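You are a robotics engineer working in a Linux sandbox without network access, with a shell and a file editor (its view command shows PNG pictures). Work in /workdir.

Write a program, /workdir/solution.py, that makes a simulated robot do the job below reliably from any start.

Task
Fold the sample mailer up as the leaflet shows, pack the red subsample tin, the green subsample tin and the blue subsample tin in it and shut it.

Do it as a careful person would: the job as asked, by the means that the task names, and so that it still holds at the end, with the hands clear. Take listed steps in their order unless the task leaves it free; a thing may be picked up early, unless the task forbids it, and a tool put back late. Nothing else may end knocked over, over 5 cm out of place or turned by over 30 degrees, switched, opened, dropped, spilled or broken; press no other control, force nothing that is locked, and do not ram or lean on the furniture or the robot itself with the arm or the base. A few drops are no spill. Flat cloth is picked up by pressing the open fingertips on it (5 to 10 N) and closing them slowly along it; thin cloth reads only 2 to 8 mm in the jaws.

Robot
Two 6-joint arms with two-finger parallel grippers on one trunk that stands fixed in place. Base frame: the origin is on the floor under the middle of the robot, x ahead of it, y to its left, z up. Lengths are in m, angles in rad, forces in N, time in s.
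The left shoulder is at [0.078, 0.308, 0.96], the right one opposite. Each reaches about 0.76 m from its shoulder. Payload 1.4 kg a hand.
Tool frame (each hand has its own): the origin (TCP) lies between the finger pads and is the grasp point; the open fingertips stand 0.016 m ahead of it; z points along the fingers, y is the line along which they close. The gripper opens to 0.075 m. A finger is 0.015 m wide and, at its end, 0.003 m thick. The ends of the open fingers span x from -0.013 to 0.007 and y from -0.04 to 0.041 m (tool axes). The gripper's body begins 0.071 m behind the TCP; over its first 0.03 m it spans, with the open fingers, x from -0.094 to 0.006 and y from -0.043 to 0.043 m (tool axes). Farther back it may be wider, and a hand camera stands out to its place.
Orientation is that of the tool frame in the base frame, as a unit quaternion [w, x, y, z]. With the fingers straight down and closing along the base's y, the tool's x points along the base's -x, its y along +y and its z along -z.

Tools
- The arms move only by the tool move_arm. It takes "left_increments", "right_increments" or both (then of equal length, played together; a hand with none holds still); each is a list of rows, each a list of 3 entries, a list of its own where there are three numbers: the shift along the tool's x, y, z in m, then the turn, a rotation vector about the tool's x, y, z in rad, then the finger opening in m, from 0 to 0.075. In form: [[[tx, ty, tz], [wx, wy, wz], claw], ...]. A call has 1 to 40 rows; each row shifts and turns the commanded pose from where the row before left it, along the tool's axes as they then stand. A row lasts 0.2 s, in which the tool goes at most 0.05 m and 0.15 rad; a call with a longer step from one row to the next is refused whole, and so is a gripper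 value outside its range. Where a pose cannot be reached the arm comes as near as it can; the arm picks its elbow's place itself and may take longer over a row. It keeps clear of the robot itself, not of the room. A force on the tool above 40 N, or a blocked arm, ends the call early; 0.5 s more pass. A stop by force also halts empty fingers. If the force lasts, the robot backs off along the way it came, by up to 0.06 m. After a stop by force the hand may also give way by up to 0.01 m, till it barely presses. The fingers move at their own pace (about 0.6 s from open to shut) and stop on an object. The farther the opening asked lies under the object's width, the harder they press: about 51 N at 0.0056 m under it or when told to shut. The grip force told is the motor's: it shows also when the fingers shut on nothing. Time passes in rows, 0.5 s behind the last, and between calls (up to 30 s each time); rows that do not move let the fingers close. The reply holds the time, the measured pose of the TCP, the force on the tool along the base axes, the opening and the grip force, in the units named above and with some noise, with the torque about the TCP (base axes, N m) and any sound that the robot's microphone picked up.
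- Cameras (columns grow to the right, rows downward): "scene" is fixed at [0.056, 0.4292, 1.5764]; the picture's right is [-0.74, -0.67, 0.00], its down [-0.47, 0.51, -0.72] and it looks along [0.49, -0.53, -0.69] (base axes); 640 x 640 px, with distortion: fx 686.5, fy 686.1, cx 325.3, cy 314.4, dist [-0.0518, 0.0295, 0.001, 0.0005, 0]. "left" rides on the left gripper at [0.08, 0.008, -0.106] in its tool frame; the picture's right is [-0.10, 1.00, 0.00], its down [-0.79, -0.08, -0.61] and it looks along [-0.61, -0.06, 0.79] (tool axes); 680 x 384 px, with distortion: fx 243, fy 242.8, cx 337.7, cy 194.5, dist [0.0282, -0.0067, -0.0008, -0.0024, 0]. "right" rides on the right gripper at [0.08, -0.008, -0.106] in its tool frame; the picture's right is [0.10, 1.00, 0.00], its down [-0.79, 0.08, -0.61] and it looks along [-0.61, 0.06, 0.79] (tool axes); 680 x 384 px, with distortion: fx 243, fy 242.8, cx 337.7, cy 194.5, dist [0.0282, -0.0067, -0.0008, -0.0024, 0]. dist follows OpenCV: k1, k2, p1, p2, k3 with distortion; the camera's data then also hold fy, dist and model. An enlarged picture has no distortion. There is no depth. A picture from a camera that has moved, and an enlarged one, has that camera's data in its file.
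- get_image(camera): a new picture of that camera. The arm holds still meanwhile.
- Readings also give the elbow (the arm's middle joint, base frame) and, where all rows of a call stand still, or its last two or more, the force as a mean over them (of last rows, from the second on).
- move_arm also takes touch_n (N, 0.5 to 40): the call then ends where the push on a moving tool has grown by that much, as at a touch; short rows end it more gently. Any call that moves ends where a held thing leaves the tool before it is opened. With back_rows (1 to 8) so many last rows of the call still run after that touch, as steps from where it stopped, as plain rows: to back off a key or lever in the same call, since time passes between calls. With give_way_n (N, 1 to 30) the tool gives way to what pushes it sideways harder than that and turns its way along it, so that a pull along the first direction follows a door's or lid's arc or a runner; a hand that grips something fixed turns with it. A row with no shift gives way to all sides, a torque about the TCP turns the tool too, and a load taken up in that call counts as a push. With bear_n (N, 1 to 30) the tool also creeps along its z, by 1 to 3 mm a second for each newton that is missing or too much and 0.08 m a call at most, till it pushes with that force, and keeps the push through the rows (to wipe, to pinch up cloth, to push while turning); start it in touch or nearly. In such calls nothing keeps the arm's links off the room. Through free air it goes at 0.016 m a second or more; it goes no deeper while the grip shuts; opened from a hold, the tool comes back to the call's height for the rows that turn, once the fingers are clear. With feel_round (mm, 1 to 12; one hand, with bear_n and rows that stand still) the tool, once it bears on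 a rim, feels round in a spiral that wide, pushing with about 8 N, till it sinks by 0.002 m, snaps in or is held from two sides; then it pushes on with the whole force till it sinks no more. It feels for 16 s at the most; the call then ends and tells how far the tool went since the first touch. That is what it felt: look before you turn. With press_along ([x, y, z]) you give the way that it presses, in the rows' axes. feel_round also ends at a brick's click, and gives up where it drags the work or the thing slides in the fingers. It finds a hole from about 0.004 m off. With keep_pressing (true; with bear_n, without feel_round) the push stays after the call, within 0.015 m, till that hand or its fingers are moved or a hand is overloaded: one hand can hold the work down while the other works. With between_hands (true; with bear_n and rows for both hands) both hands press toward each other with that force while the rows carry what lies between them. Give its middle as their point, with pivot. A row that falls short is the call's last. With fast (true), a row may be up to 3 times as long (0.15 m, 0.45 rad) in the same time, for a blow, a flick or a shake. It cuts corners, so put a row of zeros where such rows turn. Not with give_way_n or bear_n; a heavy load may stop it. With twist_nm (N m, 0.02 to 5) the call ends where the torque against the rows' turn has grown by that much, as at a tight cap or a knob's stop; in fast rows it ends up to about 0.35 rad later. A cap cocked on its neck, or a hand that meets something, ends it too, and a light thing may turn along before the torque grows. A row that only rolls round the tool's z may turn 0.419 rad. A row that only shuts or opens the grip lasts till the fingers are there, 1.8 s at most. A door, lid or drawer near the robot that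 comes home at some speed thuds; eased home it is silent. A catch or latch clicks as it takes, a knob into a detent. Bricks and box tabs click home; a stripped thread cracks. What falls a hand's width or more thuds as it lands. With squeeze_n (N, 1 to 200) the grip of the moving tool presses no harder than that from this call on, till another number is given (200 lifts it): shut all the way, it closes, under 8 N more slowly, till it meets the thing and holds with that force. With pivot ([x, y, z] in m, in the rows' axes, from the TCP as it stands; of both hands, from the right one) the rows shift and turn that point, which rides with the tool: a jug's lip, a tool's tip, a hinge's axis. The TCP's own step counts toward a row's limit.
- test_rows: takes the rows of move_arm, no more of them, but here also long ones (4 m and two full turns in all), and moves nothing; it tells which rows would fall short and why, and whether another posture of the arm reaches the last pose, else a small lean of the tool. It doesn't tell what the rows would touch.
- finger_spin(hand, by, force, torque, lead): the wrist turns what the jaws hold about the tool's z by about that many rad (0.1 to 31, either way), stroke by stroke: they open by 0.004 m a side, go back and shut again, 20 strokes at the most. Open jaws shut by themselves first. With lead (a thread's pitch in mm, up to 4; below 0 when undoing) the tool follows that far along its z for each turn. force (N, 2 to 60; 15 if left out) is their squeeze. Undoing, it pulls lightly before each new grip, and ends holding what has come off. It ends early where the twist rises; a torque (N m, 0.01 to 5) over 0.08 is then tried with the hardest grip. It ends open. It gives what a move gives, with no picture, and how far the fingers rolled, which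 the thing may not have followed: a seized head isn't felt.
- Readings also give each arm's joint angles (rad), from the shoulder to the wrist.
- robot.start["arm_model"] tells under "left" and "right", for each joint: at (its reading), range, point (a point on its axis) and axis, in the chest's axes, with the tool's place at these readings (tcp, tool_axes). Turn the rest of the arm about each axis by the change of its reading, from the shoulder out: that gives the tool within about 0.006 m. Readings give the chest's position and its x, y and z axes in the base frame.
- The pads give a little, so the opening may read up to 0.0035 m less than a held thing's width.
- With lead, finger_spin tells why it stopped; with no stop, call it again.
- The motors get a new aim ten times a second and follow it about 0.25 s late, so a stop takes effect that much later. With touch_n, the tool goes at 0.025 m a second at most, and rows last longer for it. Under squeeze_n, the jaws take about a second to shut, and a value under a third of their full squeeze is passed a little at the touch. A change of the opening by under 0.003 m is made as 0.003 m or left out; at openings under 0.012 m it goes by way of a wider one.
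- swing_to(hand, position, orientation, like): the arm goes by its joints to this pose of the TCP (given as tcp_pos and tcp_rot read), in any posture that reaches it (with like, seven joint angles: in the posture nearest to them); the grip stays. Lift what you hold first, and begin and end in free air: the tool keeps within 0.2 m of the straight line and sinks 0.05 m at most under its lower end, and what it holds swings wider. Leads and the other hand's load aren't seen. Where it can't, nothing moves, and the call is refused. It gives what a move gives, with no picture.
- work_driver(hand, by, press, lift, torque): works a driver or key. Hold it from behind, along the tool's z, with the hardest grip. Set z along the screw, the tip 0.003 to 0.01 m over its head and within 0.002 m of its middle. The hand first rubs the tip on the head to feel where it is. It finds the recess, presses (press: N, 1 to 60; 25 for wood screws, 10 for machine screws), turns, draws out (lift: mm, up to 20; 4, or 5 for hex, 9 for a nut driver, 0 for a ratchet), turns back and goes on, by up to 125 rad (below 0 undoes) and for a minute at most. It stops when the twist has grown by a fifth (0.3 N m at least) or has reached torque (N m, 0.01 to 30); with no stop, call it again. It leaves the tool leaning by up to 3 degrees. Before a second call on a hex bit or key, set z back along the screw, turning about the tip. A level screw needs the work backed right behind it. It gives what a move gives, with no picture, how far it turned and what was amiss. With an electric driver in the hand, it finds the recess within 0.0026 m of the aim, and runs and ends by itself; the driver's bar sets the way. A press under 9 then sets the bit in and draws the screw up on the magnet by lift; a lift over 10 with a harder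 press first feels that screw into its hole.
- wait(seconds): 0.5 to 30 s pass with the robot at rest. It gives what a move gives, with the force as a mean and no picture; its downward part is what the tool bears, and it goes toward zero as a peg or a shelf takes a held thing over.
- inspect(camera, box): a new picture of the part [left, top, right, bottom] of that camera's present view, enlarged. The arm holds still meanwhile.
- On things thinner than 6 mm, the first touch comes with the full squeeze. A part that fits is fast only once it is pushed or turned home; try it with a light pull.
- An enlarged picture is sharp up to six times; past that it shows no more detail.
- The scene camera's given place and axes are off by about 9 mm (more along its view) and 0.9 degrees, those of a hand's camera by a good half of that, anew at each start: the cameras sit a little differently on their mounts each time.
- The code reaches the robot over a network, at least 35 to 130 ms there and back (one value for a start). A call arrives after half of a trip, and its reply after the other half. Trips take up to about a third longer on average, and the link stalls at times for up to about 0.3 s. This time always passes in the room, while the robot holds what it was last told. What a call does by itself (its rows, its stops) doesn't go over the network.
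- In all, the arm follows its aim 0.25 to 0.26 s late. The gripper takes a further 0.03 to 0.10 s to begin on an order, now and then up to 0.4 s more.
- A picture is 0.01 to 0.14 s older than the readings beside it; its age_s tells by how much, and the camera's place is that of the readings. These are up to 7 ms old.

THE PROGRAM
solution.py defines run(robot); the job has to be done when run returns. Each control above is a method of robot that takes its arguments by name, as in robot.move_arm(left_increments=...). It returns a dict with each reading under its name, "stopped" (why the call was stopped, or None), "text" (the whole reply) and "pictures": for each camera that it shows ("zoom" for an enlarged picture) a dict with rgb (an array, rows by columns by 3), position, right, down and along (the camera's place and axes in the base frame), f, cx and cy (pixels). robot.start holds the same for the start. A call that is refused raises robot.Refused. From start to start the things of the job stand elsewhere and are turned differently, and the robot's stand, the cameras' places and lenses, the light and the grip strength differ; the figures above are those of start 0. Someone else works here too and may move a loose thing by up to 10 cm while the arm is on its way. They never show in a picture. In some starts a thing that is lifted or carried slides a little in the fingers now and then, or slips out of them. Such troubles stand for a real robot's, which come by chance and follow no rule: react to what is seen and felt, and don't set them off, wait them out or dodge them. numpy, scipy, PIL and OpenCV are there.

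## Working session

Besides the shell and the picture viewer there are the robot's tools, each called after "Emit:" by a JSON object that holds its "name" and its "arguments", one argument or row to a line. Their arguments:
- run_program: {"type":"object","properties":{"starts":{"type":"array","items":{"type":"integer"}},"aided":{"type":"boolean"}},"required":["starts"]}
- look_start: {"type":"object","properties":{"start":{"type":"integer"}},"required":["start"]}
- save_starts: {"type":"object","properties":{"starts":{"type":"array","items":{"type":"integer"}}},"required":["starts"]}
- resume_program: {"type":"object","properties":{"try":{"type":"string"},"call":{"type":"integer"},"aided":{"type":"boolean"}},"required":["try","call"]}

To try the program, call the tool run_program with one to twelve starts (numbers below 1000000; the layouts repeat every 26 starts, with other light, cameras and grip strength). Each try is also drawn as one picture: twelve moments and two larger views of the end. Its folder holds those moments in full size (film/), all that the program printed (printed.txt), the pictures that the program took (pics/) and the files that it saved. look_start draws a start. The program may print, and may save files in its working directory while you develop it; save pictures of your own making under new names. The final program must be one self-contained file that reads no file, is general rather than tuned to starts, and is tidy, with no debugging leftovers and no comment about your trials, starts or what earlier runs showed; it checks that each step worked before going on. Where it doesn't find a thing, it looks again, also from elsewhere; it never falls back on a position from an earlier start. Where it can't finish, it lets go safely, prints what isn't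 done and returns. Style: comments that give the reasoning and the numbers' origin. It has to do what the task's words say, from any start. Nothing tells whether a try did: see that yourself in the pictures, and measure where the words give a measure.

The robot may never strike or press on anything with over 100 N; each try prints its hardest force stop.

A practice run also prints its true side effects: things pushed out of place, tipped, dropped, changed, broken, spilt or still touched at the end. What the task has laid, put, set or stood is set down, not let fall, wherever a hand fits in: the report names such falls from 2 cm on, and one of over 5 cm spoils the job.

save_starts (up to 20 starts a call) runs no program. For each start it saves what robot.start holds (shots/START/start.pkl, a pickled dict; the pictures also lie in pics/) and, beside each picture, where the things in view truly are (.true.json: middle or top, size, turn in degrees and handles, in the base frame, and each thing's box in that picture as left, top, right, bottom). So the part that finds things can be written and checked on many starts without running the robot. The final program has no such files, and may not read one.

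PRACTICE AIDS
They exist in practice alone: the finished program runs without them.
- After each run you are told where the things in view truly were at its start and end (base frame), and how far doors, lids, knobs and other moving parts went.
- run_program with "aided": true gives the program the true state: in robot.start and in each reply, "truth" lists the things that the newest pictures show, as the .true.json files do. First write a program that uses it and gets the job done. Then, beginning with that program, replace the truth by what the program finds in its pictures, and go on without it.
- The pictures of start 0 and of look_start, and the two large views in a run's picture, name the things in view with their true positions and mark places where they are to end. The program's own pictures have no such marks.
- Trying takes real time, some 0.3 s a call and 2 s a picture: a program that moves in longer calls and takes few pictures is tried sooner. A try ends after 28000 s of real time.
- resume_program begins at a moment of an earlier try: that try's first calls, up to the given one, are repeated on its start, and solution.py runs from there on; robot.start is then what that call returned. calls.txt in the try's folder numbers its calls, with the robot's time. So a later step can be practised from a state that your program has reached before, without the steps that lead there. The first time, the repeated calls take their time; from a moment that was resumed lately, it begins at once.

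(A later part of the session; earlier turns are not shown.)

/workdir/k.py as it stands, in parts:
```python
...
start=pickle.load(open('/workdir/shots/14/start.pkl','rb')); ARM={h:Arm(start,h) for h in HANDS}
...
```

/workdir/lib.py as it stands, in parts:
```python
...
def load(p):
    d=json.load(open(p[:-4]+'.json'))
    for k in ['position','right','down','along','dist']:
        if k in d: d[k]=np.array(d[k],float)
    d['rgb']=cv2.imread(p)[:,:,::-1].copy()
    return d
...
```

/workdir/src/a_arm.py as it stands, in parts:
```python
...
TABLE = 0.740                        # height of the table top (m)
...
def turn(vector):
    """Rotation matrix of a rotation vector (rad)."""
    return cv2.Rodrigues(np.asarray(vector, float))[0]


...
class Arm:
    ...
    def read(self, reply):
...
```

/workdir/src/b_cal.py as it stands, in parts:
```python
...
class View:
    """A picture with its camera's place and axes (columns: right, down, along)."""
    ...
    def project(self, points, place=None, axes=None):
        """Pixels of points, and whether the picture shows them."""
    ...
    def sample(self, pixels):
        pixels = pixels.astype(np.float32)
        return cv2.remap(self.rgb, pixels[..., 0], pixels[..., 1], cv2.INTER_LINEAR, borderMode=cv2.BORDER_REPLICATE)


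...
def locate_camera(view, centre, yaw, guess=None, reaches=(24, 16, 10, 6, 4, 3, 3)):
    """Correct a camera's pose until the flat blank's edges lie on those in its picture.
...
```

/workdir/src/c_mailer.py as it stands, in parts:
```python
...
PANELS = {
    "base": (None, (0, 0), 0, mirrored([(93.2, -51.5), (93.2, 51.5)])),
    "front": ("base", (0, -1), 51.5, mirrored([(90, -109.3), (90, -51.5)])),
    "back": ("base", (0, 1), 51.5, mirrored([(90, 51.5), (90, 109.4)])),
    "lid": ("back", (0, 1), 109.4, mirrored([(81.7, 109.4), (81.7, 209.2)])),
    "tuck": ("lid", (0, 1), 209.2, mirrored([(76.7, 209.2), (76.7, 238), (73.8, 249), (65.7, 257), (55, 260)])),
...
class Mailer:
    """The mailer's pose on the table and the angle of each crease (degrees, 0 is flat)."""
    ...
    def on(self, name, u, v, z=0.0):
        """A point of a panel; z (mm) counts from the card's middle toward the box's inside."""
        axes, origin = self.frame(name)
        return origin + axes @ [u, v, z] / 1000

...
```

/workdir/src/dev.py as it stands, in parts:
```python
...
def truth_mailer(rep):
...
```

```bash
cd /workdir && cat src/dev.py e.py k.py mock.py mk.sh last.sh
```

```text
import pickle, json, os
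ANCHOR = True
KEYS=('l','tf','rlw','llw')
def log(*a):
    with open('log.txt','a') as f: print(*a,file=f)
def things(rep): return rep['truth'] if isinstance(rep['truth'], list) else rep['truth']['things']
def truth_mailer(rep):
    T={t['name']:t for t in things(rep)}
    if 'sample mailer' not in T: return None
    t=T['sample mailer']; c=np.array(t['centre']); yaw=t['yaw']
    ys=[]
    for n,x in T.items():
        if n.endswith(('outer wall','front wall','back wall')):
            a=x['axis']; ys.append(math.degrees(math.atan2(a[1],a[0])))
    if ys: yaw=yaw+np.clip(np.mean([(y-yaw+45)%90-45 for y in ys]),-.5,.5)
    c[2]=TABLE; c+=rot('z',yaw)[:,1]*0.0515*(math.cos(math.radians(t.get('tilt') or 0))-1)
    return c,yaw
LAST={}
def angles(rep):
    o = []
    for t in things(rep):
        if t['name'] == 'sample mailer': o.insert(0, f"M{np.round(np.array(t['centre'])*1000).astype(int).tolist()} {t['yaw']:.0f} t{t.get('tilt')}")
        elif 'now' in t and abs(t['now']-LAST.get(t['name'],0)) > 1.5: LAST[t['name']]=t['now']; o.append(''.join(w[0] for w in t['name'].split()[2:]) + f"={t['now']:.0f}")
    return ' '.join(o[:1]+sorted(o[1:]))
class Counter:
    def __init__(s,robot,n=0): s._r=robot; s.n=n; s.start=robot.start; s.Refused=robot.Refused
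    def __getattr__(s,name):
        f=getattr(s._r,name)
        def call(**kw):
            s.n+=1; s.last=f(**kw); return s.last
        return call
def resume(robot,run,tag):
    import glob
    d=pickle.load(open(glob.glob(f'/workdir/runs/{run}*/state_{tag}.pkl')[0],'rb'))
    s=Exp.__new__(Exp); s.robot=Counter(robot,d['calls']); s.g=Rig.__new__(Rig); s.g.robot=s.robot; s.g.arms={}
    for h,v in d['arms'].items():
        A=s.g.arms[h]=Arm.__new__(Arm); A.extra=np.zeros(6); vars(A).update(v); A.aim=Aim(**v['aim'])
    s.scene=View(d['scene']); s.frame(d['c'],d['yaw']); s.n=d['n']; s.ang=d['ang']
    if type(robot).__name__=='Mock': robot.adopt(s.g.arms,s.n)
    return s
class Exp:
    def save(s,tag):
        log('SAVE',tag,s.robot.n)
        pickle.dump(dict(calls=s.robot.n,arms={h:{**vars(A),'aim':vars(A.aim)} for h,A in s.g.arms.items()},scene=s.scene.picture,c=s.c,yaw=s.yaw,n=s.n,ang=getattr(s,'ang',{})),open(f'state_{tag}.pkl','wb'))
    def __init__(s, robot, n=None):
        robot=Counter(robot); s.robot=robot; s.g=Rig(robot); s.scene=View(robot.start['pictures']['scene']); s.frame(*truth_mailer(robot.start))
        key={(415,-36):14,(401,-128):2,(466,-72):3,(427,-42):15,(371,-73):4}
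        if n is None: n=key.get(tuple(np.round(s.c[:2]*1000).astype(int).tolist()))
        s.n=n; f=f'/workdir/cal/{n}.pkl'; log('start',n,os.path.exists(f))
        if n is not None and os.path.exists(f):
            for h,c in pickle.load(open(f,'rb')).items():
                A=s.g.arms[h]; A.cal=c; A.read(robot.start); A.rest_here(A.width)
    def calibrate(s):
        g=s.g; batch=dict(centre=s.c.copy(),yaw=s.yaw,sights=[])
        g.travel({h:s.home(h) for h in HANDS})
        for h in HANDS:
            A=g.arms[h]
            for aim in calibration_aims(A,s.W(0,40,0),10,[],0.06):
                g.travel({h:aim},hold=1); measure_against_blank(Sight(s.robot,A),batch)
            g.travel({h:s.home(h)})
        calibrate(g.arms,[batch]); log('miss',np.round([x.miss for x in batch['sights']],1))
        for h in HANDS: log(h,np.round(g.arms[h].cal*np.r_[[57.3]*6,[1e3]*3,[57.3]*3,[1e3]*3,[57.3]*3],1).tolist())
        pickle.dump({h:g.arms[h].cal for h in HANDS},open('cal.pkl','wb'))
    def home(s,h): return Aim([0.32,-0.36*s.g.arms[h].side,0.92],DOWN,0.0)
    def frame(s, c, yaw):
        s.c=np.array(c,float); s.yaw=yaw; s.M=rot('z',yaw); s.RD=rot('z',yaw+90)@DOWN
    def W(s,u,v,z): return s.c + s.M@np.array([u,v,z])/1000
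    def T(s,u,v,z,yaw=0,tu=0,tv=0,w=0.0,F=(0,0,0),f=0,wc=None,low=False):
        """tip at u,v,z; yaw about vertical; then lean: body towards +u by tu, towards +v by tv"""
        R=rot(s.M[:,0],-tv)@rot(s.M[:,1],tu)@rot('z',yaw)@s.RD
        if low: z+=6*abs(R[2,0])+(max(0,-2.5*f*R[2,1]) if f else 2.5*abs(R[2,1]))
        return Aim(s.W(u,v,z)-f*w/2000*R[:,1],R,(w if wc is None else wc)/1000,s.M@np.array(F,float))
    def move(s,L=None,R=None,**kw): return s.g.move({h:p for h,p in (('left',L),('right',R)) if p is not None},**kw)
    def travel(s,L=None,R=None,**kw): return s.g.travel({h:p for h,p in (('left',L),('right',R)) if p is not None},**kw)
    def show(s, tag='', hands='lr'):
        f = lambda a, n=1: ' '.join(f'{x:.{n}f}' for x in a)
        o=tag
        for h in HANDS:
            if h[0] not in hands: continue
            a = s.g.arms[h]
            o+=f" | {h[0]} e[{f((a.tip-a.aim.tip)@s.M*1000,0)}] w{a.width*1000:.1f} g{a.grip:.0f} F[{f(a.force@s.M,0)}] P[{f(a.effort(a.load)@s.M,1)}]"
        return o
    def zoom(s,P,size):
        pic=s.scene.picture; uv=s.scene.project(P)[0]; r=min(size/2*pic['f']/((P-s.scene.place)@s.scene.axes[:,2]),319)
        u=min(max(uv[0],r),639-r); v=min(max(uv[1],r),639-r)
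        return s.robot.inspect(camera='scene',box=[int(u-r),int(v-r),int(u-r)+int(2*r),int(v-r)+int(2*r)])
    def look(s,tag,hands='lr',P=(0,0,40),size=0.36,update=False):
        r=s.zoom(s.W(*P),size); log(s.show(tag,hands),'|',angles(r))
        s.ang={**getattr(s,'ang',{}),**({} if MOCK else {''.join(w[0] for w in t['name'].split()[2:]):t['now'] for t in things(r) if 'now' in t})}
        T={t['name']:t for t in things(r)}
        if not MOCK and 'sample mailer back wall' not in T and truth_mailer(r):
            c,yaw=truth_mailer(r)
            for k in ('sample mailer lid','sample mailer left lid wing','sample mailer right lid wing'):
                if k in T and abs(T[k]['now'])<3 and abs(s.ang.get('l',0))<3:
                    p=(np.array(T[k]['centre'])-c)@rot('z',yaw)*1000; s.ang['bw']=math.degrees(math.atan2(p[2]-1.4,p[1]-51.5)); log(f"   bw~{s.ang['bw']:.0f}"); break
        if update and not MOCK and truth_mailer(r): s.frame(*truth_mailer(r))
        return r
    def look2(s,tag,hand):
        h=hand[0]; r=s.zoom(s.W(0,0,40),0.36); q=s.robot.inspect(camera=hand,box=[120,0,560,383]); a={}
        for rep in (r,q):
            if not MOCK: a.update({''.join(w[0] for w in t['name'].split()[2:]):t['now'] for t in things(rep) if 'now' in t})
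        s.ang.update(a); log(s.show(tag,h),'|',' '.join(f"{k}={a[k]:.0f}" for k in KEYS if k in a),angles(r).split(' t')[0])
    def near(s,tag,hand='right',f=1,size=70,quiet=False):
        """hand camera zoom on finger f"""
        A=s.g.arms[hand]; p=np.array([0,f*A.width/2,0.0])-CAMERA_AT-A.cal[6:9]-[0,-0.008*A.side,0]
        right=unit(np.array([0.1*A.side,1,0])); along=unit(np.array([-0.61,0.06*A.side,0.79])); down=np.cross(along,right)
        u=338+243*(p@right)/(p@along); v=194+243*(p@down)/(p@along)
        r=s.robot.inspect(camera=hand,box=[int(u-size*0.885),int(v-size/2),int(u+size*0.885),int(v+size/2)])
        if not quiet: log(s.show(tag,hand[0]),'|',angles(r))
        return r
SHORT={'fw':'front','bw':'back','l':'lid','tf':'tuck'}
for _h in HANDS: SHORT.update({_h[0]+k:_h+' '+v for k,v in dict(fe='front ear',be='back ear',ow='outer',wt='top',iw='inner',lw='wing').items()})
def hand_cloud(aim):
    w=aim.opening*500; P={}
    def box(x0,x1,y0,y1,b0,b1,d=5):
        g=np.array(np.meshgrid(*[np.linspace(a,b,max(2,int(abs(b-a)/d)+1)) for a,b in ((x0,x1),(y0,y1),(b0,b1))])).reshape(3,-1).T
        return g[np.isin(g[:,0],(x0,x1))|np.isin(g[:,1],(y0,y1))|np.isin(g[:,2],(b0,b1))]
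    def fin(bs): return np.concatenate([box(np.interp(b,(0,40,60),(-6,-40,-94)),6,s*w,s*(w+np.interp(b,(0,20,40,55),(2.5,7,12.5,22))),b,b,4) for b in bs for s in (1,-1)])
    P['tip']=fin(range(0,28,3)); P['fing']=fin(range(30,56,3))
    P['body']=np.r_[box(-94,6,-43,43,60,100),box(-94,6,-w-27,w+27,55,70)]
    t=np.linspace(0,6.28,30); P['wrist']=np.concatenate([np.c_[-44+33*np.cos(t),33*np.sin(t),b+0*t] for b in range(100,135,6)]+[np.c_[-44+60*np.cos(t),60*np.sin(t),b+0*t] for b in range(135,250,8)])
    P['cam']=np.r_[box(-10,80,-12,12,132,140),box(72,104,-20,20,118,150)]
    return {k:aim.tip+(p*[1,1,-1])@aim.axes.T/1000 for k,p in P.items()}
def clearance(m,L=None,R=None,lim=6):
    from scipy.spatial import cKDTree
    o=[]; C={h:hand_cloud(a) for h,a in (('L',L),('R',R)) if a is not None}
    for h,c in C.items():
        for part,p in c.items():
            z=(p[:,2].min()-TABLE)*1000
            if z<lim and part!='tip': o.append(f'{h}.{part}/table {z:.0f}')
            for name in PANELS:
                f=m.flat(name,p); cs=np.array(PANELS[name][3],float); al=unit(np.roll(cs,-1,0)-cs); off=f[:,None,:2]-cs
                d=np.maximum(0,-(al[:,0]*off[...,1]-al[:,1]*off[...,0]).min(1)); dist=np.hypot(d,np.maximum(0,abs(f[:,2])-1.4))
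                if dist.min()<(lim if part!='tip' else 1):
                    near=d<1; pen=min(f[near,2].max(),-f[near,2].min()) if near.any() else -1
                    o.append(f'{h}.{part}/{name} '+(f'{dist.min():.0f}' if pen<0 else f'X{pen:.0f}'))
    if len(C)==2:
        T=cKDTree(np.concatenate(list(C['L'].values())))
        d=min((T.query(p)[0].min()*1000,k) for k,p in C['R'].items())
        if d[0]<25: o.append(f'LR {d[1]} {d[0]:.0f}')
    return ', '.join(o)
def model(s,**ang): return Mailer(s.c,s.yaw,{SHORT[k]:v for k,v in {**getattr(s,'ang',{}),**ang}.items()})
Exp.model=model
MOCK=os.getcwd().startswith('/tmp/mock')
def chk(tag,m,L=None,R=None):
    if MOCK:
        o=[c for c in clearance(m,L,R).split(', ') if c and c not in SEEN and not ('.tip/' in c and 'X' not in c)]; SEEN.update(o)
        if o: print('  ',tag,', '.join(o))
SEEN=set()
def run(robot):
    x=resume(robot,'095','t')
    try: shut(x,'right',skip=True,U=12)
    except Trouble as e: log(e)
    x.save('v')
import pickle,json,os,numpy as np
src=''.join(open(f'/workdir/src/{n}.py').read() for n in ('a_arm','b_cal','c_mailer','dev')); exec(src)
start=pickle.load(open('/workdir/shots/14/start.pkl','rb')); ARM={h:Arm(start,h) for h in HANDS}
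def ok(h,aim,margin=0.08):
    A=ARM[h]; q=A.zero.copy(); a0=Aim(A.tip,A.axes,0)
    try:
        return A.posture(aim,A.solve(*(lambda b:(b.tip-TIP*b.axes[:,2],b.axes))(a0.toward(aim,0.5)),q)[0],margin)
    except OutOfReach: return None
def low(aim): return min(p[:,2].min() for k,p in hand_cloud(aim).items() if k!='tip')*1000-740
_HC={}
def cloud(aim):
    k=round(aim.opening,3)
    if k not in _HC:
        c=hand_cloud(Aim([0,0,0],np.eye(3),k)); _HC[k]=(np.concatenate([c['tip'],c['fing']]),np.concatenate([c['body'][::2],c['wrist'],c['cam'][::2]]))
    return [aim.tip+p@aim.axes.T for p in _HC[k]]
def pdist(m,name,p):
    f=m.flat(name,p); cs=np.array(PANELS[name][3],float); al=unit(np.roll(cs,-1,0)-cs); off=f[:,None,:2]-cs
    d=np.maximum(0,-(al[:,0]*off[...,1]-al[:,1]*off[...,0]).min(1)); return np.hypot(d,np.maximum(0,abs(f[:,2])-1.4)).min()
def gap(m,aim,ignore=(),skip=()):
    f,b=cloud(aim); al=np.r_[f,b]; o=[((b[:,2].min()-TABLE)*1000,'table')]
    for n in PANELS:
        if n not in skip: o.append((pdist(m,n,b if n in ignore else al),n))
    return min(o)
def apart(a,b):
    from scipy.spatial import cKDTree
    return cKDTree(np.concatenate(cloud(a))).query(np.concatenate(cloud(b)))[0].min()*1000
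def cyl(a,b,r,n=14):
    d=unit(b-a); e=unit(np.cross(d,[0.3,0.5,0.8])); f=np.cross(d,e); t=np.linspace(0,6.283,n,endpoint=False)
    ring=r*(np.outer(np.cos(t),e)+np.outer(np.sin(t),f))
    return np.concatenate([a+k*(b-a)+ring for k in np.linspace(0,1,2+int(np.linalg.norm(b-a)/0.015))])
def links(h,q):
    tcp,ax,J,P=ARM[h].chain(q); A=J[3:].T; c=P[4]+A[4]*((P[5]-P[4])@A[4]); A[4]=unit(c-P[4])
    return np.concatenate([cyl(c+0.036*A[4],c-0.076*A[4],0.032),cyl(P[3]-0.036*A[3],P[3]+0.036*A[3],0.032),cyl(c,c+ax[:,2]*0.09,0.031),cyl(P[3],P[3]+0.6*(P[2]-P[3]),0.035)])
def cloud2(h,aim,q):
    k=('2',round(aim.opening,3))
    if k not in _HC:
        c=hand_cloud(Aim([0,0,0],np.eye(3),k[1])); _HC[k]=(np.concatenate([c['tip'],c['fing']]),np.concatenate([c['body'][::2],c['cam'][::2]]))
    f,b=[aim.tip+p@aim.axes.T for p in _HC[k]]
    return f,np.r_[b,links(h,q)]
BOX=dict(front=90,back=90,**{h+' '+k:v for h in HANDS for k,v in {'front ear':90,'back ear':90,'outer':90,'top':83,'inner':97}.items()})
import sys,pickle,json,os,copy
src=open('solution.py').read(); os.makedirs('/tmp/mock',exist_ok=True); os.chdir('/tmp/mock'); G={}; exec(compile(src,'solution.py','exec'),G)
import numpy as np
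from scipy.spatial.transform import Rotation as Rot
G['log']=(lambda *a:print(*a)) if len(sys.argv)>2 else (lambda *a:None)
class Mock:
    class Refused(Exception): pass
    def __init__(s,n):
        s.start=pickle.load(open(f'/workdir/shots/{n}/start.pkl','rb'))
        s.start['truth']=json.load(open(f'/workdir/shots/{n}/pics/000_scene.true.json'))['things']
        s.K={h:G['Arm'](s.start,h) for h in ('left','right')}; s.q={h:s.K[h].zero.copy() for h in s.K}; s.qc=copy.deepcopy(s.q)
        s.cmd={h:(np.array(s.start[h+'_tcp_pos']),s.K[h].read_pose[1]) for h in s.K}; s.rep=dict(s.start); s.n=0; s.t=0
    def move_arm(s,**kw):
        s.n+=1; s.rep=dict(s.rep)
        for h in s.K:
            rows=kw.get(h+'_increments')
            if not rows: continue
            p,R=s.cmd[h]
            for t,w,g in rows:
                assert np.linalg.norm(t)<=0.05 and np.linalg.norm(w)<=0.15
                p=p+R@t; R=R@Rot.from_rotvec(w).as_matrix()
                s.qc[h]=s.K[h].solve(p,R,s.qc[h])[0]; c=s.qc[h]+G['SAG']; s.q[h]=np.clip(s.q[h],c-G['PLAY'],c+G['PLAY'])
            s.cmd[h]=(p,R); a,A=s.K[h].chain(s.q[h])[:2]
            s.rep[h+'_tcp_pos']=a.tolist(); s.rep[h+'_tcp_rot']=Rot.from_matrix(A).as_quat()[[3,0,1,2]].tolist(); s.rep[h+'_gripper_width']=g
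            s.rep[h+'_joint angles']=np.insert(s.q[h],2,0).tolist(); n=len(rows)
        s.t+=n*0.2+0.6; s.rep['time']=s.t
        return s.rep
    def adopt(s,arms,n):
        s.__init__(n)
        for h,A in arms.items(): s.q[h]=A.q_read.copy(); s.qc[h]=A.q_read.copy(); s.cmd[h]=A.command; s.rep[h+'_tcp_pos']=A.read_pose[0]; s.rep[h+'_tcp_rot']=Rot.from_matrix(A.read_pose[1]).as_quat()[[3,0,1,2]].tolist(); s.rep[h+'_joint angles']=np.insert(A.q_read,2,0).tolist()
    def wait(s,seconds): return s.rep
    def inspect(s,camera,box): r=dict(s.start); r['pictures']={'zoom':s.start['pictures'][camera]}; return r
    def get_image(s,camera): return s.start
for n in sys.argv[1].split(','):
    m=Mock(int(n))
    try: G['run'](m); print(n,'ok',m.n,round(m.t))
    except G['Trouble'] as e:
        import traceback; print(n,'call',m.n,e,[f.lineno-src[:src.index('def run(')].count('\n') for f in traceback.extract_tb(e.__traceback__) if f.name=='run'])
cat src/a_arm.py src/b_cal.py src/c_mailer.py src/dev.py prims.py e.py > solution.py
n=$(ls -d runs/* | sort | tail -1 | cut -d_ -f1); for d in ${n}_*; do echo $d; cat $d/log.txt 2>/dev/null | cut -c1-${1:-250}; done
```

```bash
cd /workdir && cat > top.py <<'EOF'
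exec(open('k.py').read())
import sys
tiles=[]
X0,X1,Y0,Y1=0.15,0.95,-0.65,0.65; S=380
for n in range(int(sys.argv[1]),int(sys.argv[2])):
    st=pickle.load(open(f'shots/{n}/start.pkl','rb')); st['truth']=json.load(open(f'shots/{n}/pics/000_scene.true.json'))['things']
    c,yaw=truth_mailer(st); v=View(st['pictures']['scene'])
    x,_,cnt=locate_camera(v,c,yaw)
    xs=np.arange(X1,X0,-1/S); ys=np.arange(Y1,Y0,-1/S)
    P=np.stack([*np.meshgrid(xs,ys,indexing='ij'),np.full((len(xs),len(ys)),TABLE)],-1)
    px,ok_=v.project(P,v.place+x[:3],turn(x[3:])@v.axes); im=(v.sample(px)*ok_[...,None]).astype(np.uint8).copy()
    f=lambda p:(int((Y1-p[1])*S),int((X1-p[0])*S))
    for xx in (0.3,0.4,0.5): cv2.line(im,f((xx,Y1)),f((xx,Y1-0.03)),(255,255,0),1); cv2.line(im,f((xx,Y0)),f((xx,Y0+0.03)),(255,255,0),1)
    m=Mailer([0.415,-0.03,TABLE],-96)
    for k in PANELS: cv2.polylines(im,[np.array([f(m.on(k,*p)) for p in PANELS[k][3]])],True,(0,255,255),1)
    cv2.putText(im,f'{n}',(4,16),0,0.6,(255,255,255),2); tiles.append(im)
    print(n,cnt,np.round(c[:2],3),round(yaw),np.round(v.place,2),[(np.round(t['centre'][:2],2).tolist()) for t in st['truth'] if 'tin' in t['name']])
while len(tiles)%3: tiles.append(tiles[0]*0)
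cv2.imwrite('v/m.png',np.vstack([np.hstack(tiles[i:i+3]) for i in range(0,len(tiles),3)])[...,::-1])
EOF
python3 top.py 0 9
```

```text
0 289 [ 0.474 -0.143] -88 [0.06 0.43 1.58] [[0.55, 0.08], [0.51, 0.19], [0.59, -0.37]]
1 183 [0.463 0.139] -122 [0.03 0.02 2.02] [[0.72, 0.24], [0.54, 0.47], [0.57, -0.21]]
2 288 [ 0.401 -0.128] -103 [ 0.02 -0.59  1.41] [[0.58, 0.07], [0.53, 0.17], [0.59, -0.33]]
3 227 [ 0.466 -0.072] -98 [ 0.23 -0.6   1.58] [[0.5, 0.23], [0.52, 0.31], [0.64, -0.33]]
4 176 [ 0.371 -0.073] -80 [ 0.3  -0.07  1.73] [[0.49, 0.24], [0.47, 0.14], [0.47, -0.32]]
5 216 [ 0.412 -0.148] -98 [ 0.36 -0.75  1.52] [[0.42, 0.15], [0.62, 0.02], [0.44, -0.44]]
6 226 [0.418 0.04 ] -91 [-0.88 -1.07  2.14] [[0.56, 0.26], [0.69, 0.3], [0.6, -0.23]]
7 241 [ 0.431 -0.236] -79 [ 0.29 -1.21  1.62] [[0.63, -0.03], [0.66, 0.1], [0.38, -0.48]]
8 292 [ 0.482 -0.108] -122 [ 0.4  -0.77  1.39] [[0.46, 0.19], [0.53, 0.15], [0.44, -0.34]]
```

View /workdir/v/m.png

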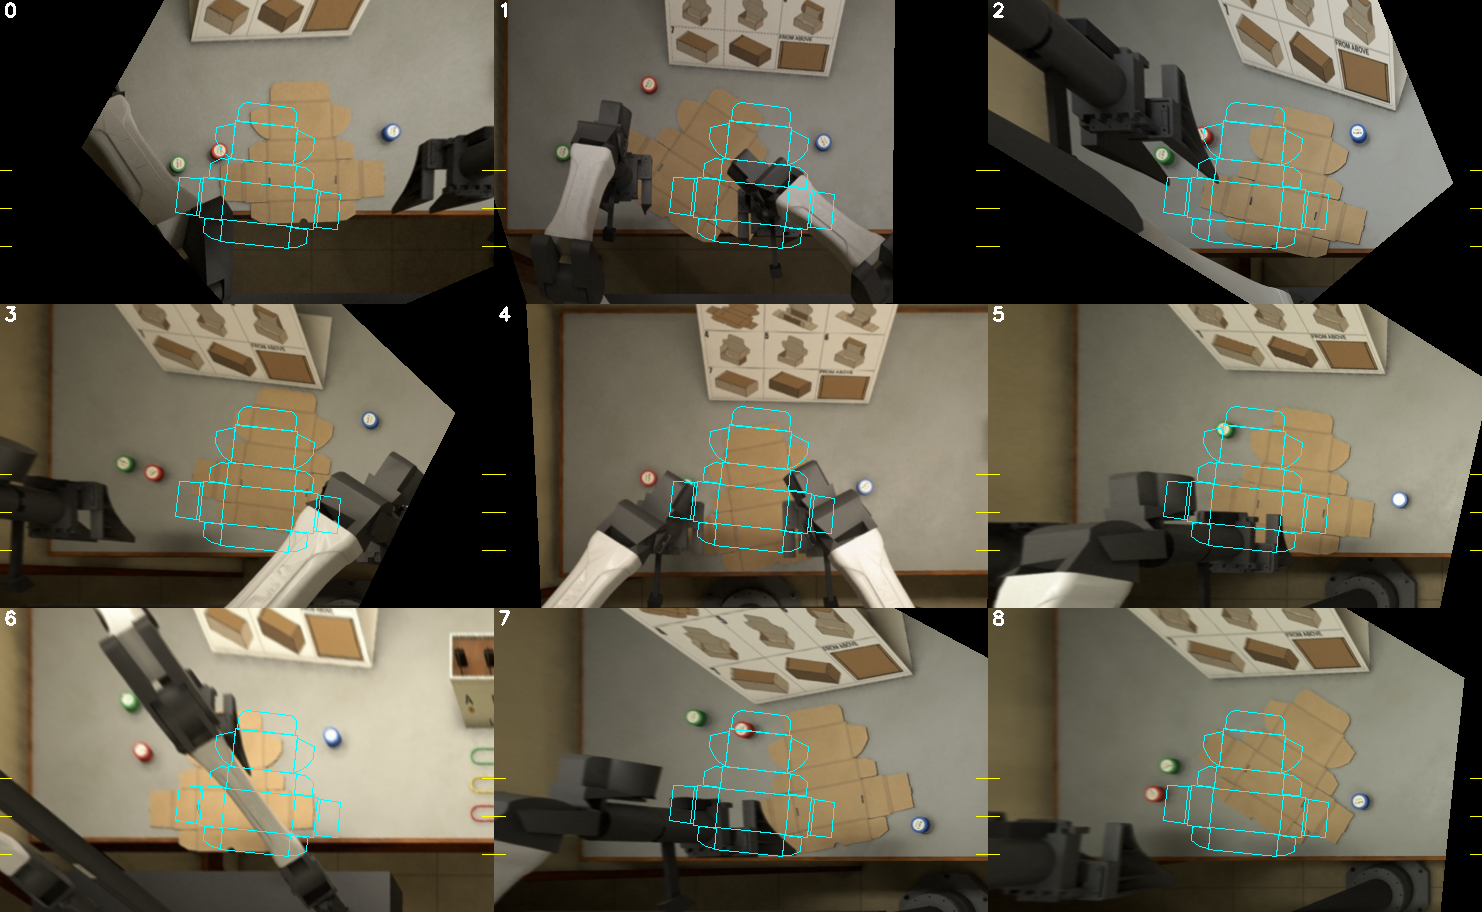

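```bash
cd /workdir && python3 top.py 9 18 && cp v/m.png v/m1.png && python3 top.py 18 26
```

```text
9 239 [ 0.477 -0.241] 59 [ 0.33 -0.96  1.77] [[0.62, 0.1], [0.44, 0.21], [0.56, -0.47]]
10 297 [ 0.46  -0.147] -7 [ 0.11 -1.    1.58] [[0.39, 0.28], [0.68, 0.12], [0.58, -0.32]]
11 292 [ 0.445 -0.053] -104 [ 0.24 -0.75  1.38] [[0.42, 0.3], [0.59, 0.28], [0.52, -0.37]]
12 236 [ 0.393 -0.122] -122 [-0.34 -1.05  1.96] [[0.37, 0.14], [0.57, 0.24], [0.3, -0.37]]
13 284 [ 0.375 -0.171] -136 [-0.03 -1.43  1.83] [[0.29, 0.11], [0.54, 0.16], [0.54, -0.46]]
14 265 [ 0.415 -0.036] -94 [-0.06 -1.29  1.71] [[0.65, 0.25], [0.67, 0.1], [0.54, -0.32]]
15 290 [ 0.427 -0.042] -97 [ 0.33 -0.77  1.33] [[0.5, 0.22], [0.61, 0.16], [0.56, -0.31]]
16 291 [ 0.463 -0.223] 165 [ 0.36 -0.91  1.32] [[0.46, 0.13], [0.51, -0.04], [0.65, -0.47]]
17 282 [0.465 0.022] -93 [ 0.04 -0.87  1.54] [[0.77, 0.13], [0.71, 0.21], [0.48, -0.24]]
18 256 [ 0.488 -0.065] 98 [-0.02 -0.9   1.6 ] [[0.45, 0.2], [0.43, 0.3], [0.35, -0.29]]
19 297 [ 0.465 -0.161] 171 [-0.09 -0.94  1.59] [[0.62, 0.16], [0.4, 0.24], [0.63, -0.43]]
20 250 [ 0.485 -0.113] 50 [ 0.07 -0.66  1.56] [[0.51, 0.1], [0.41, 0.19], [0.44, -0.56]]
21 161 [ 0.449 -0.048] -97 [0.21 0.45 1.6 ] [[0.63, 0.12], [0.4, 0.2], [0.35, -0.31]]
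22 234 [ 0.363 -0.067] -100 [-0.08 -0.69  1.36] [[0.54, 0.13], [0.42, 0.22], [0.34, -0.47]]
23 276 [ 0.345 -0.116] -89 [-0.06 -0.87  1.63] [[0.5, 0.3], [0.31, 0.22], [0.47, -0.36]]
24 251 [ 0.446 -0.175] -75 [ 0.33 -0.77  1.49] [[0.62, 0.06], [0.59, 0.21], [0.52, -0.48]]
25 280 [ 0.453 -0.077] -99 [0.19 0.46 1.66] [[0.42, 0.2], [0.51, 0.22], [0.61, -0.34]]
```

View /workdir/v/m1.png

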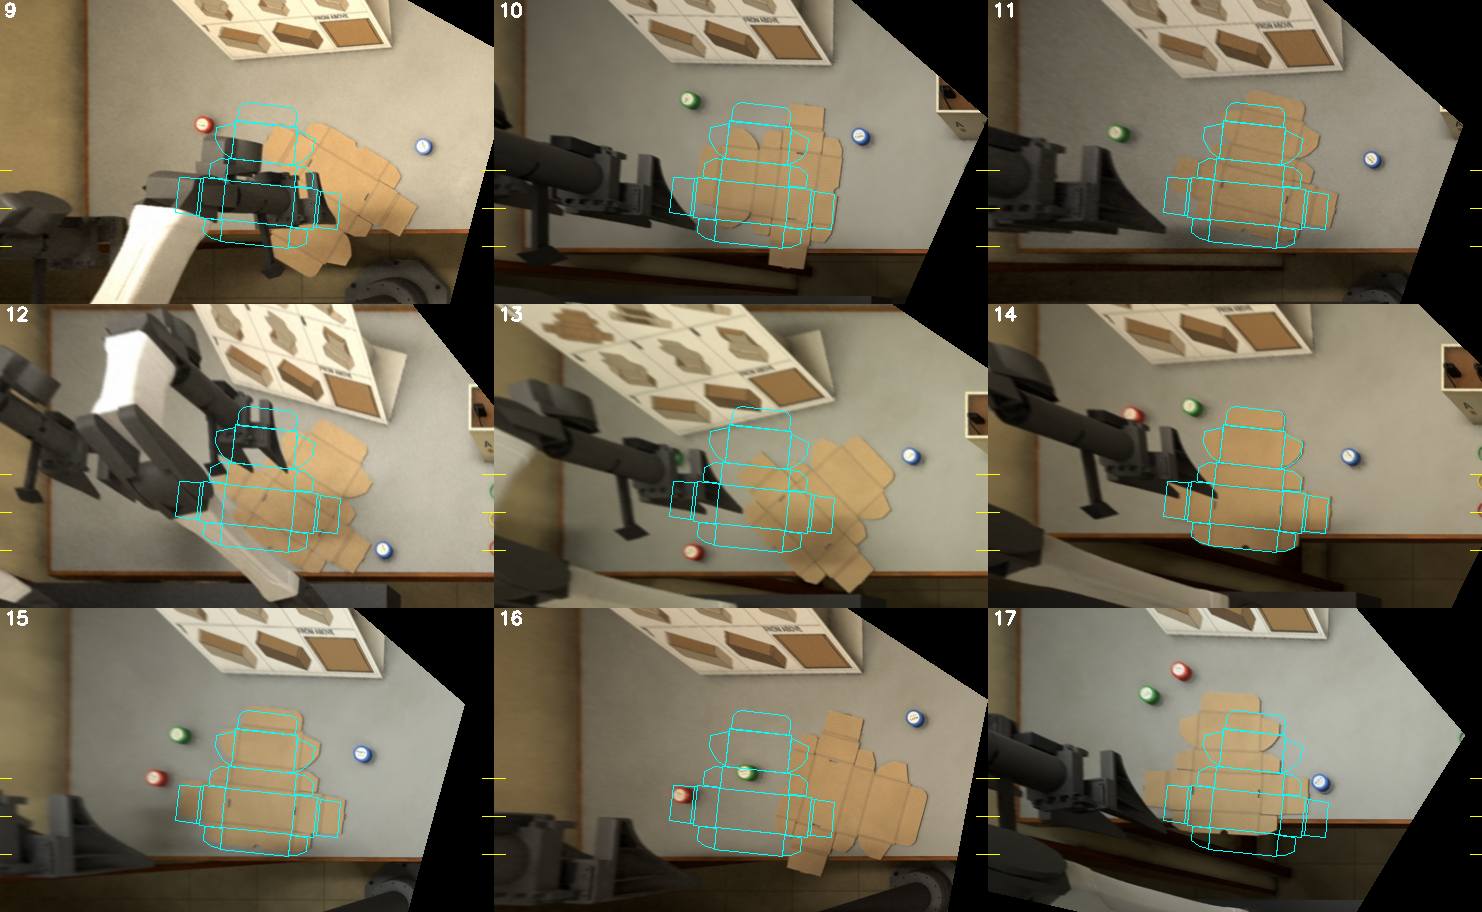

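View /workdir/v/m.png

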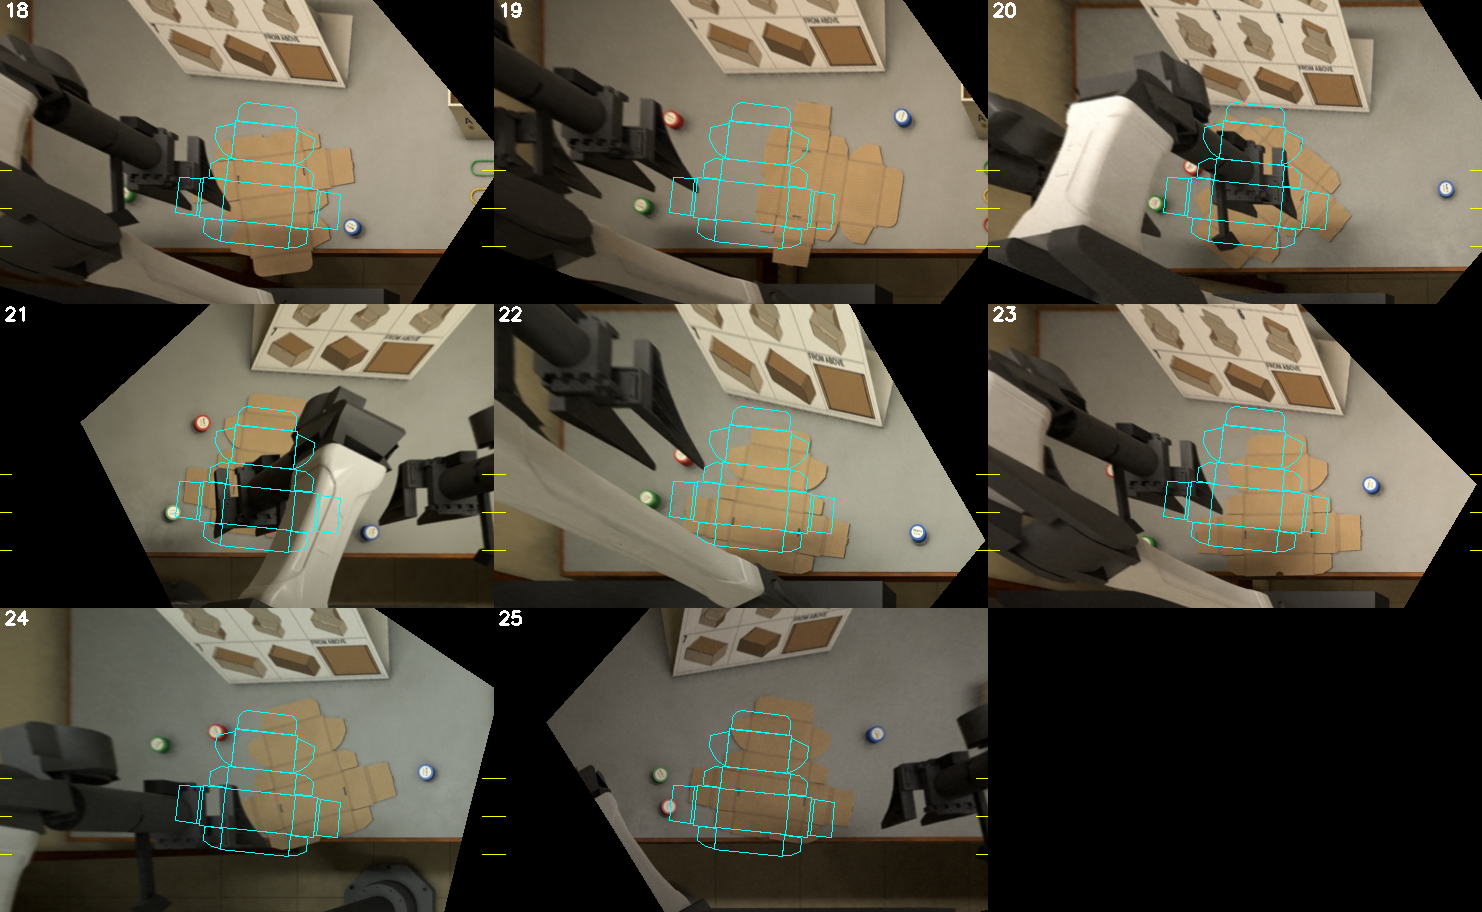

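```bash
cd /workdir && python3 -c "
import cv2,numpy as np,json
ims=[cv2.imread(f'shots/{n}/pics/000_scene.png') for n in (6,12)]
cv2.imwrite('v/m.png',np.hstack(ims))
for n in (6,12): print(json.load(open(f'shots/{n}/pics/000_scene.json')))
print(sorted({round(t['centre'][2],3) for n in range(26) for t in json.load(open(f'shots/{n}/pics/000_scene.true.json'))['things'] if 'tin' in t['name']}))
"; ls runs/099*/ runs/099*/pics | head -30; python3 -c "
import cv2,glob
for f in sorted(glob.glob('/workdir/runs/099*/pics/*.png'))[:4]: print(f,cv2.imread(f).shape)"; du -sh runs; df -h . | tail -1
```

```text
{'position': [-0.8781, -1.0688, 2.1445], 'right': [0.6056, -0.7958, 0.0], 'down': [-0.4582, -0.3487, -0.8176], 'along': [0.6506, 0.4951, -0.5758], 'f': 818.1, 'cx': 325.3, 'cy': 314.4, 'fy': 817.5, 'dist': [-0.0518, 0.0295, 0.001, 0.0005, 0], 'model': 'radial', 'age_s': 0.083}
{'position': [-0.3358, -1.0463, 1.9607], 'right': [0.8053, -0.5929, 0.0], 'down': [-0.4105, -0.5576, -0.7215], 'along': [0.4277, 0.581, -0.6924], 'f': 818.1, 'cx': 325.3, 'cy': 314.4, 'fy': 817.5, 'dist': [-0.0518, 0.0295, 0.001, 0.0005, 0], 'model': 'radial', 'age_s': 0.087}
[0.749]
runs/099_start15/:
calls.txt
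film
film.png
log.txt
pics
printed.txt
solution.py
state_t2.pkl
state_u.pkl
state_v.pkl
state_w.pkl

runs/099_start15/pics:
637_zoom.json
637_zoom.png
642_zoom.json
642_zoom.png
643_zoom.json
643_zoom.png
645_zoom.json
645_zoom.png
646_zoom.json
646_zoom.png
648_zoom.json
648_zoom.png
649_zoom.json
649_zoom.png
651_zoom.json
651_zoom.png
/workdir/runs/099_start15/pics/637_zoom.png (385, 680, 3)
/workdir/runs/099_start15/pics/642_zoom.png (640, 640, 3)
/workdir/runs/099_start15/pics/643_zoom.png (385, 680, 3)
/workdir/runs/099_start15/pics/645_zoom.png (640, 640, 3)
1.5G	runs
/dev/vda        252G  3.0G   79G   4% /
```

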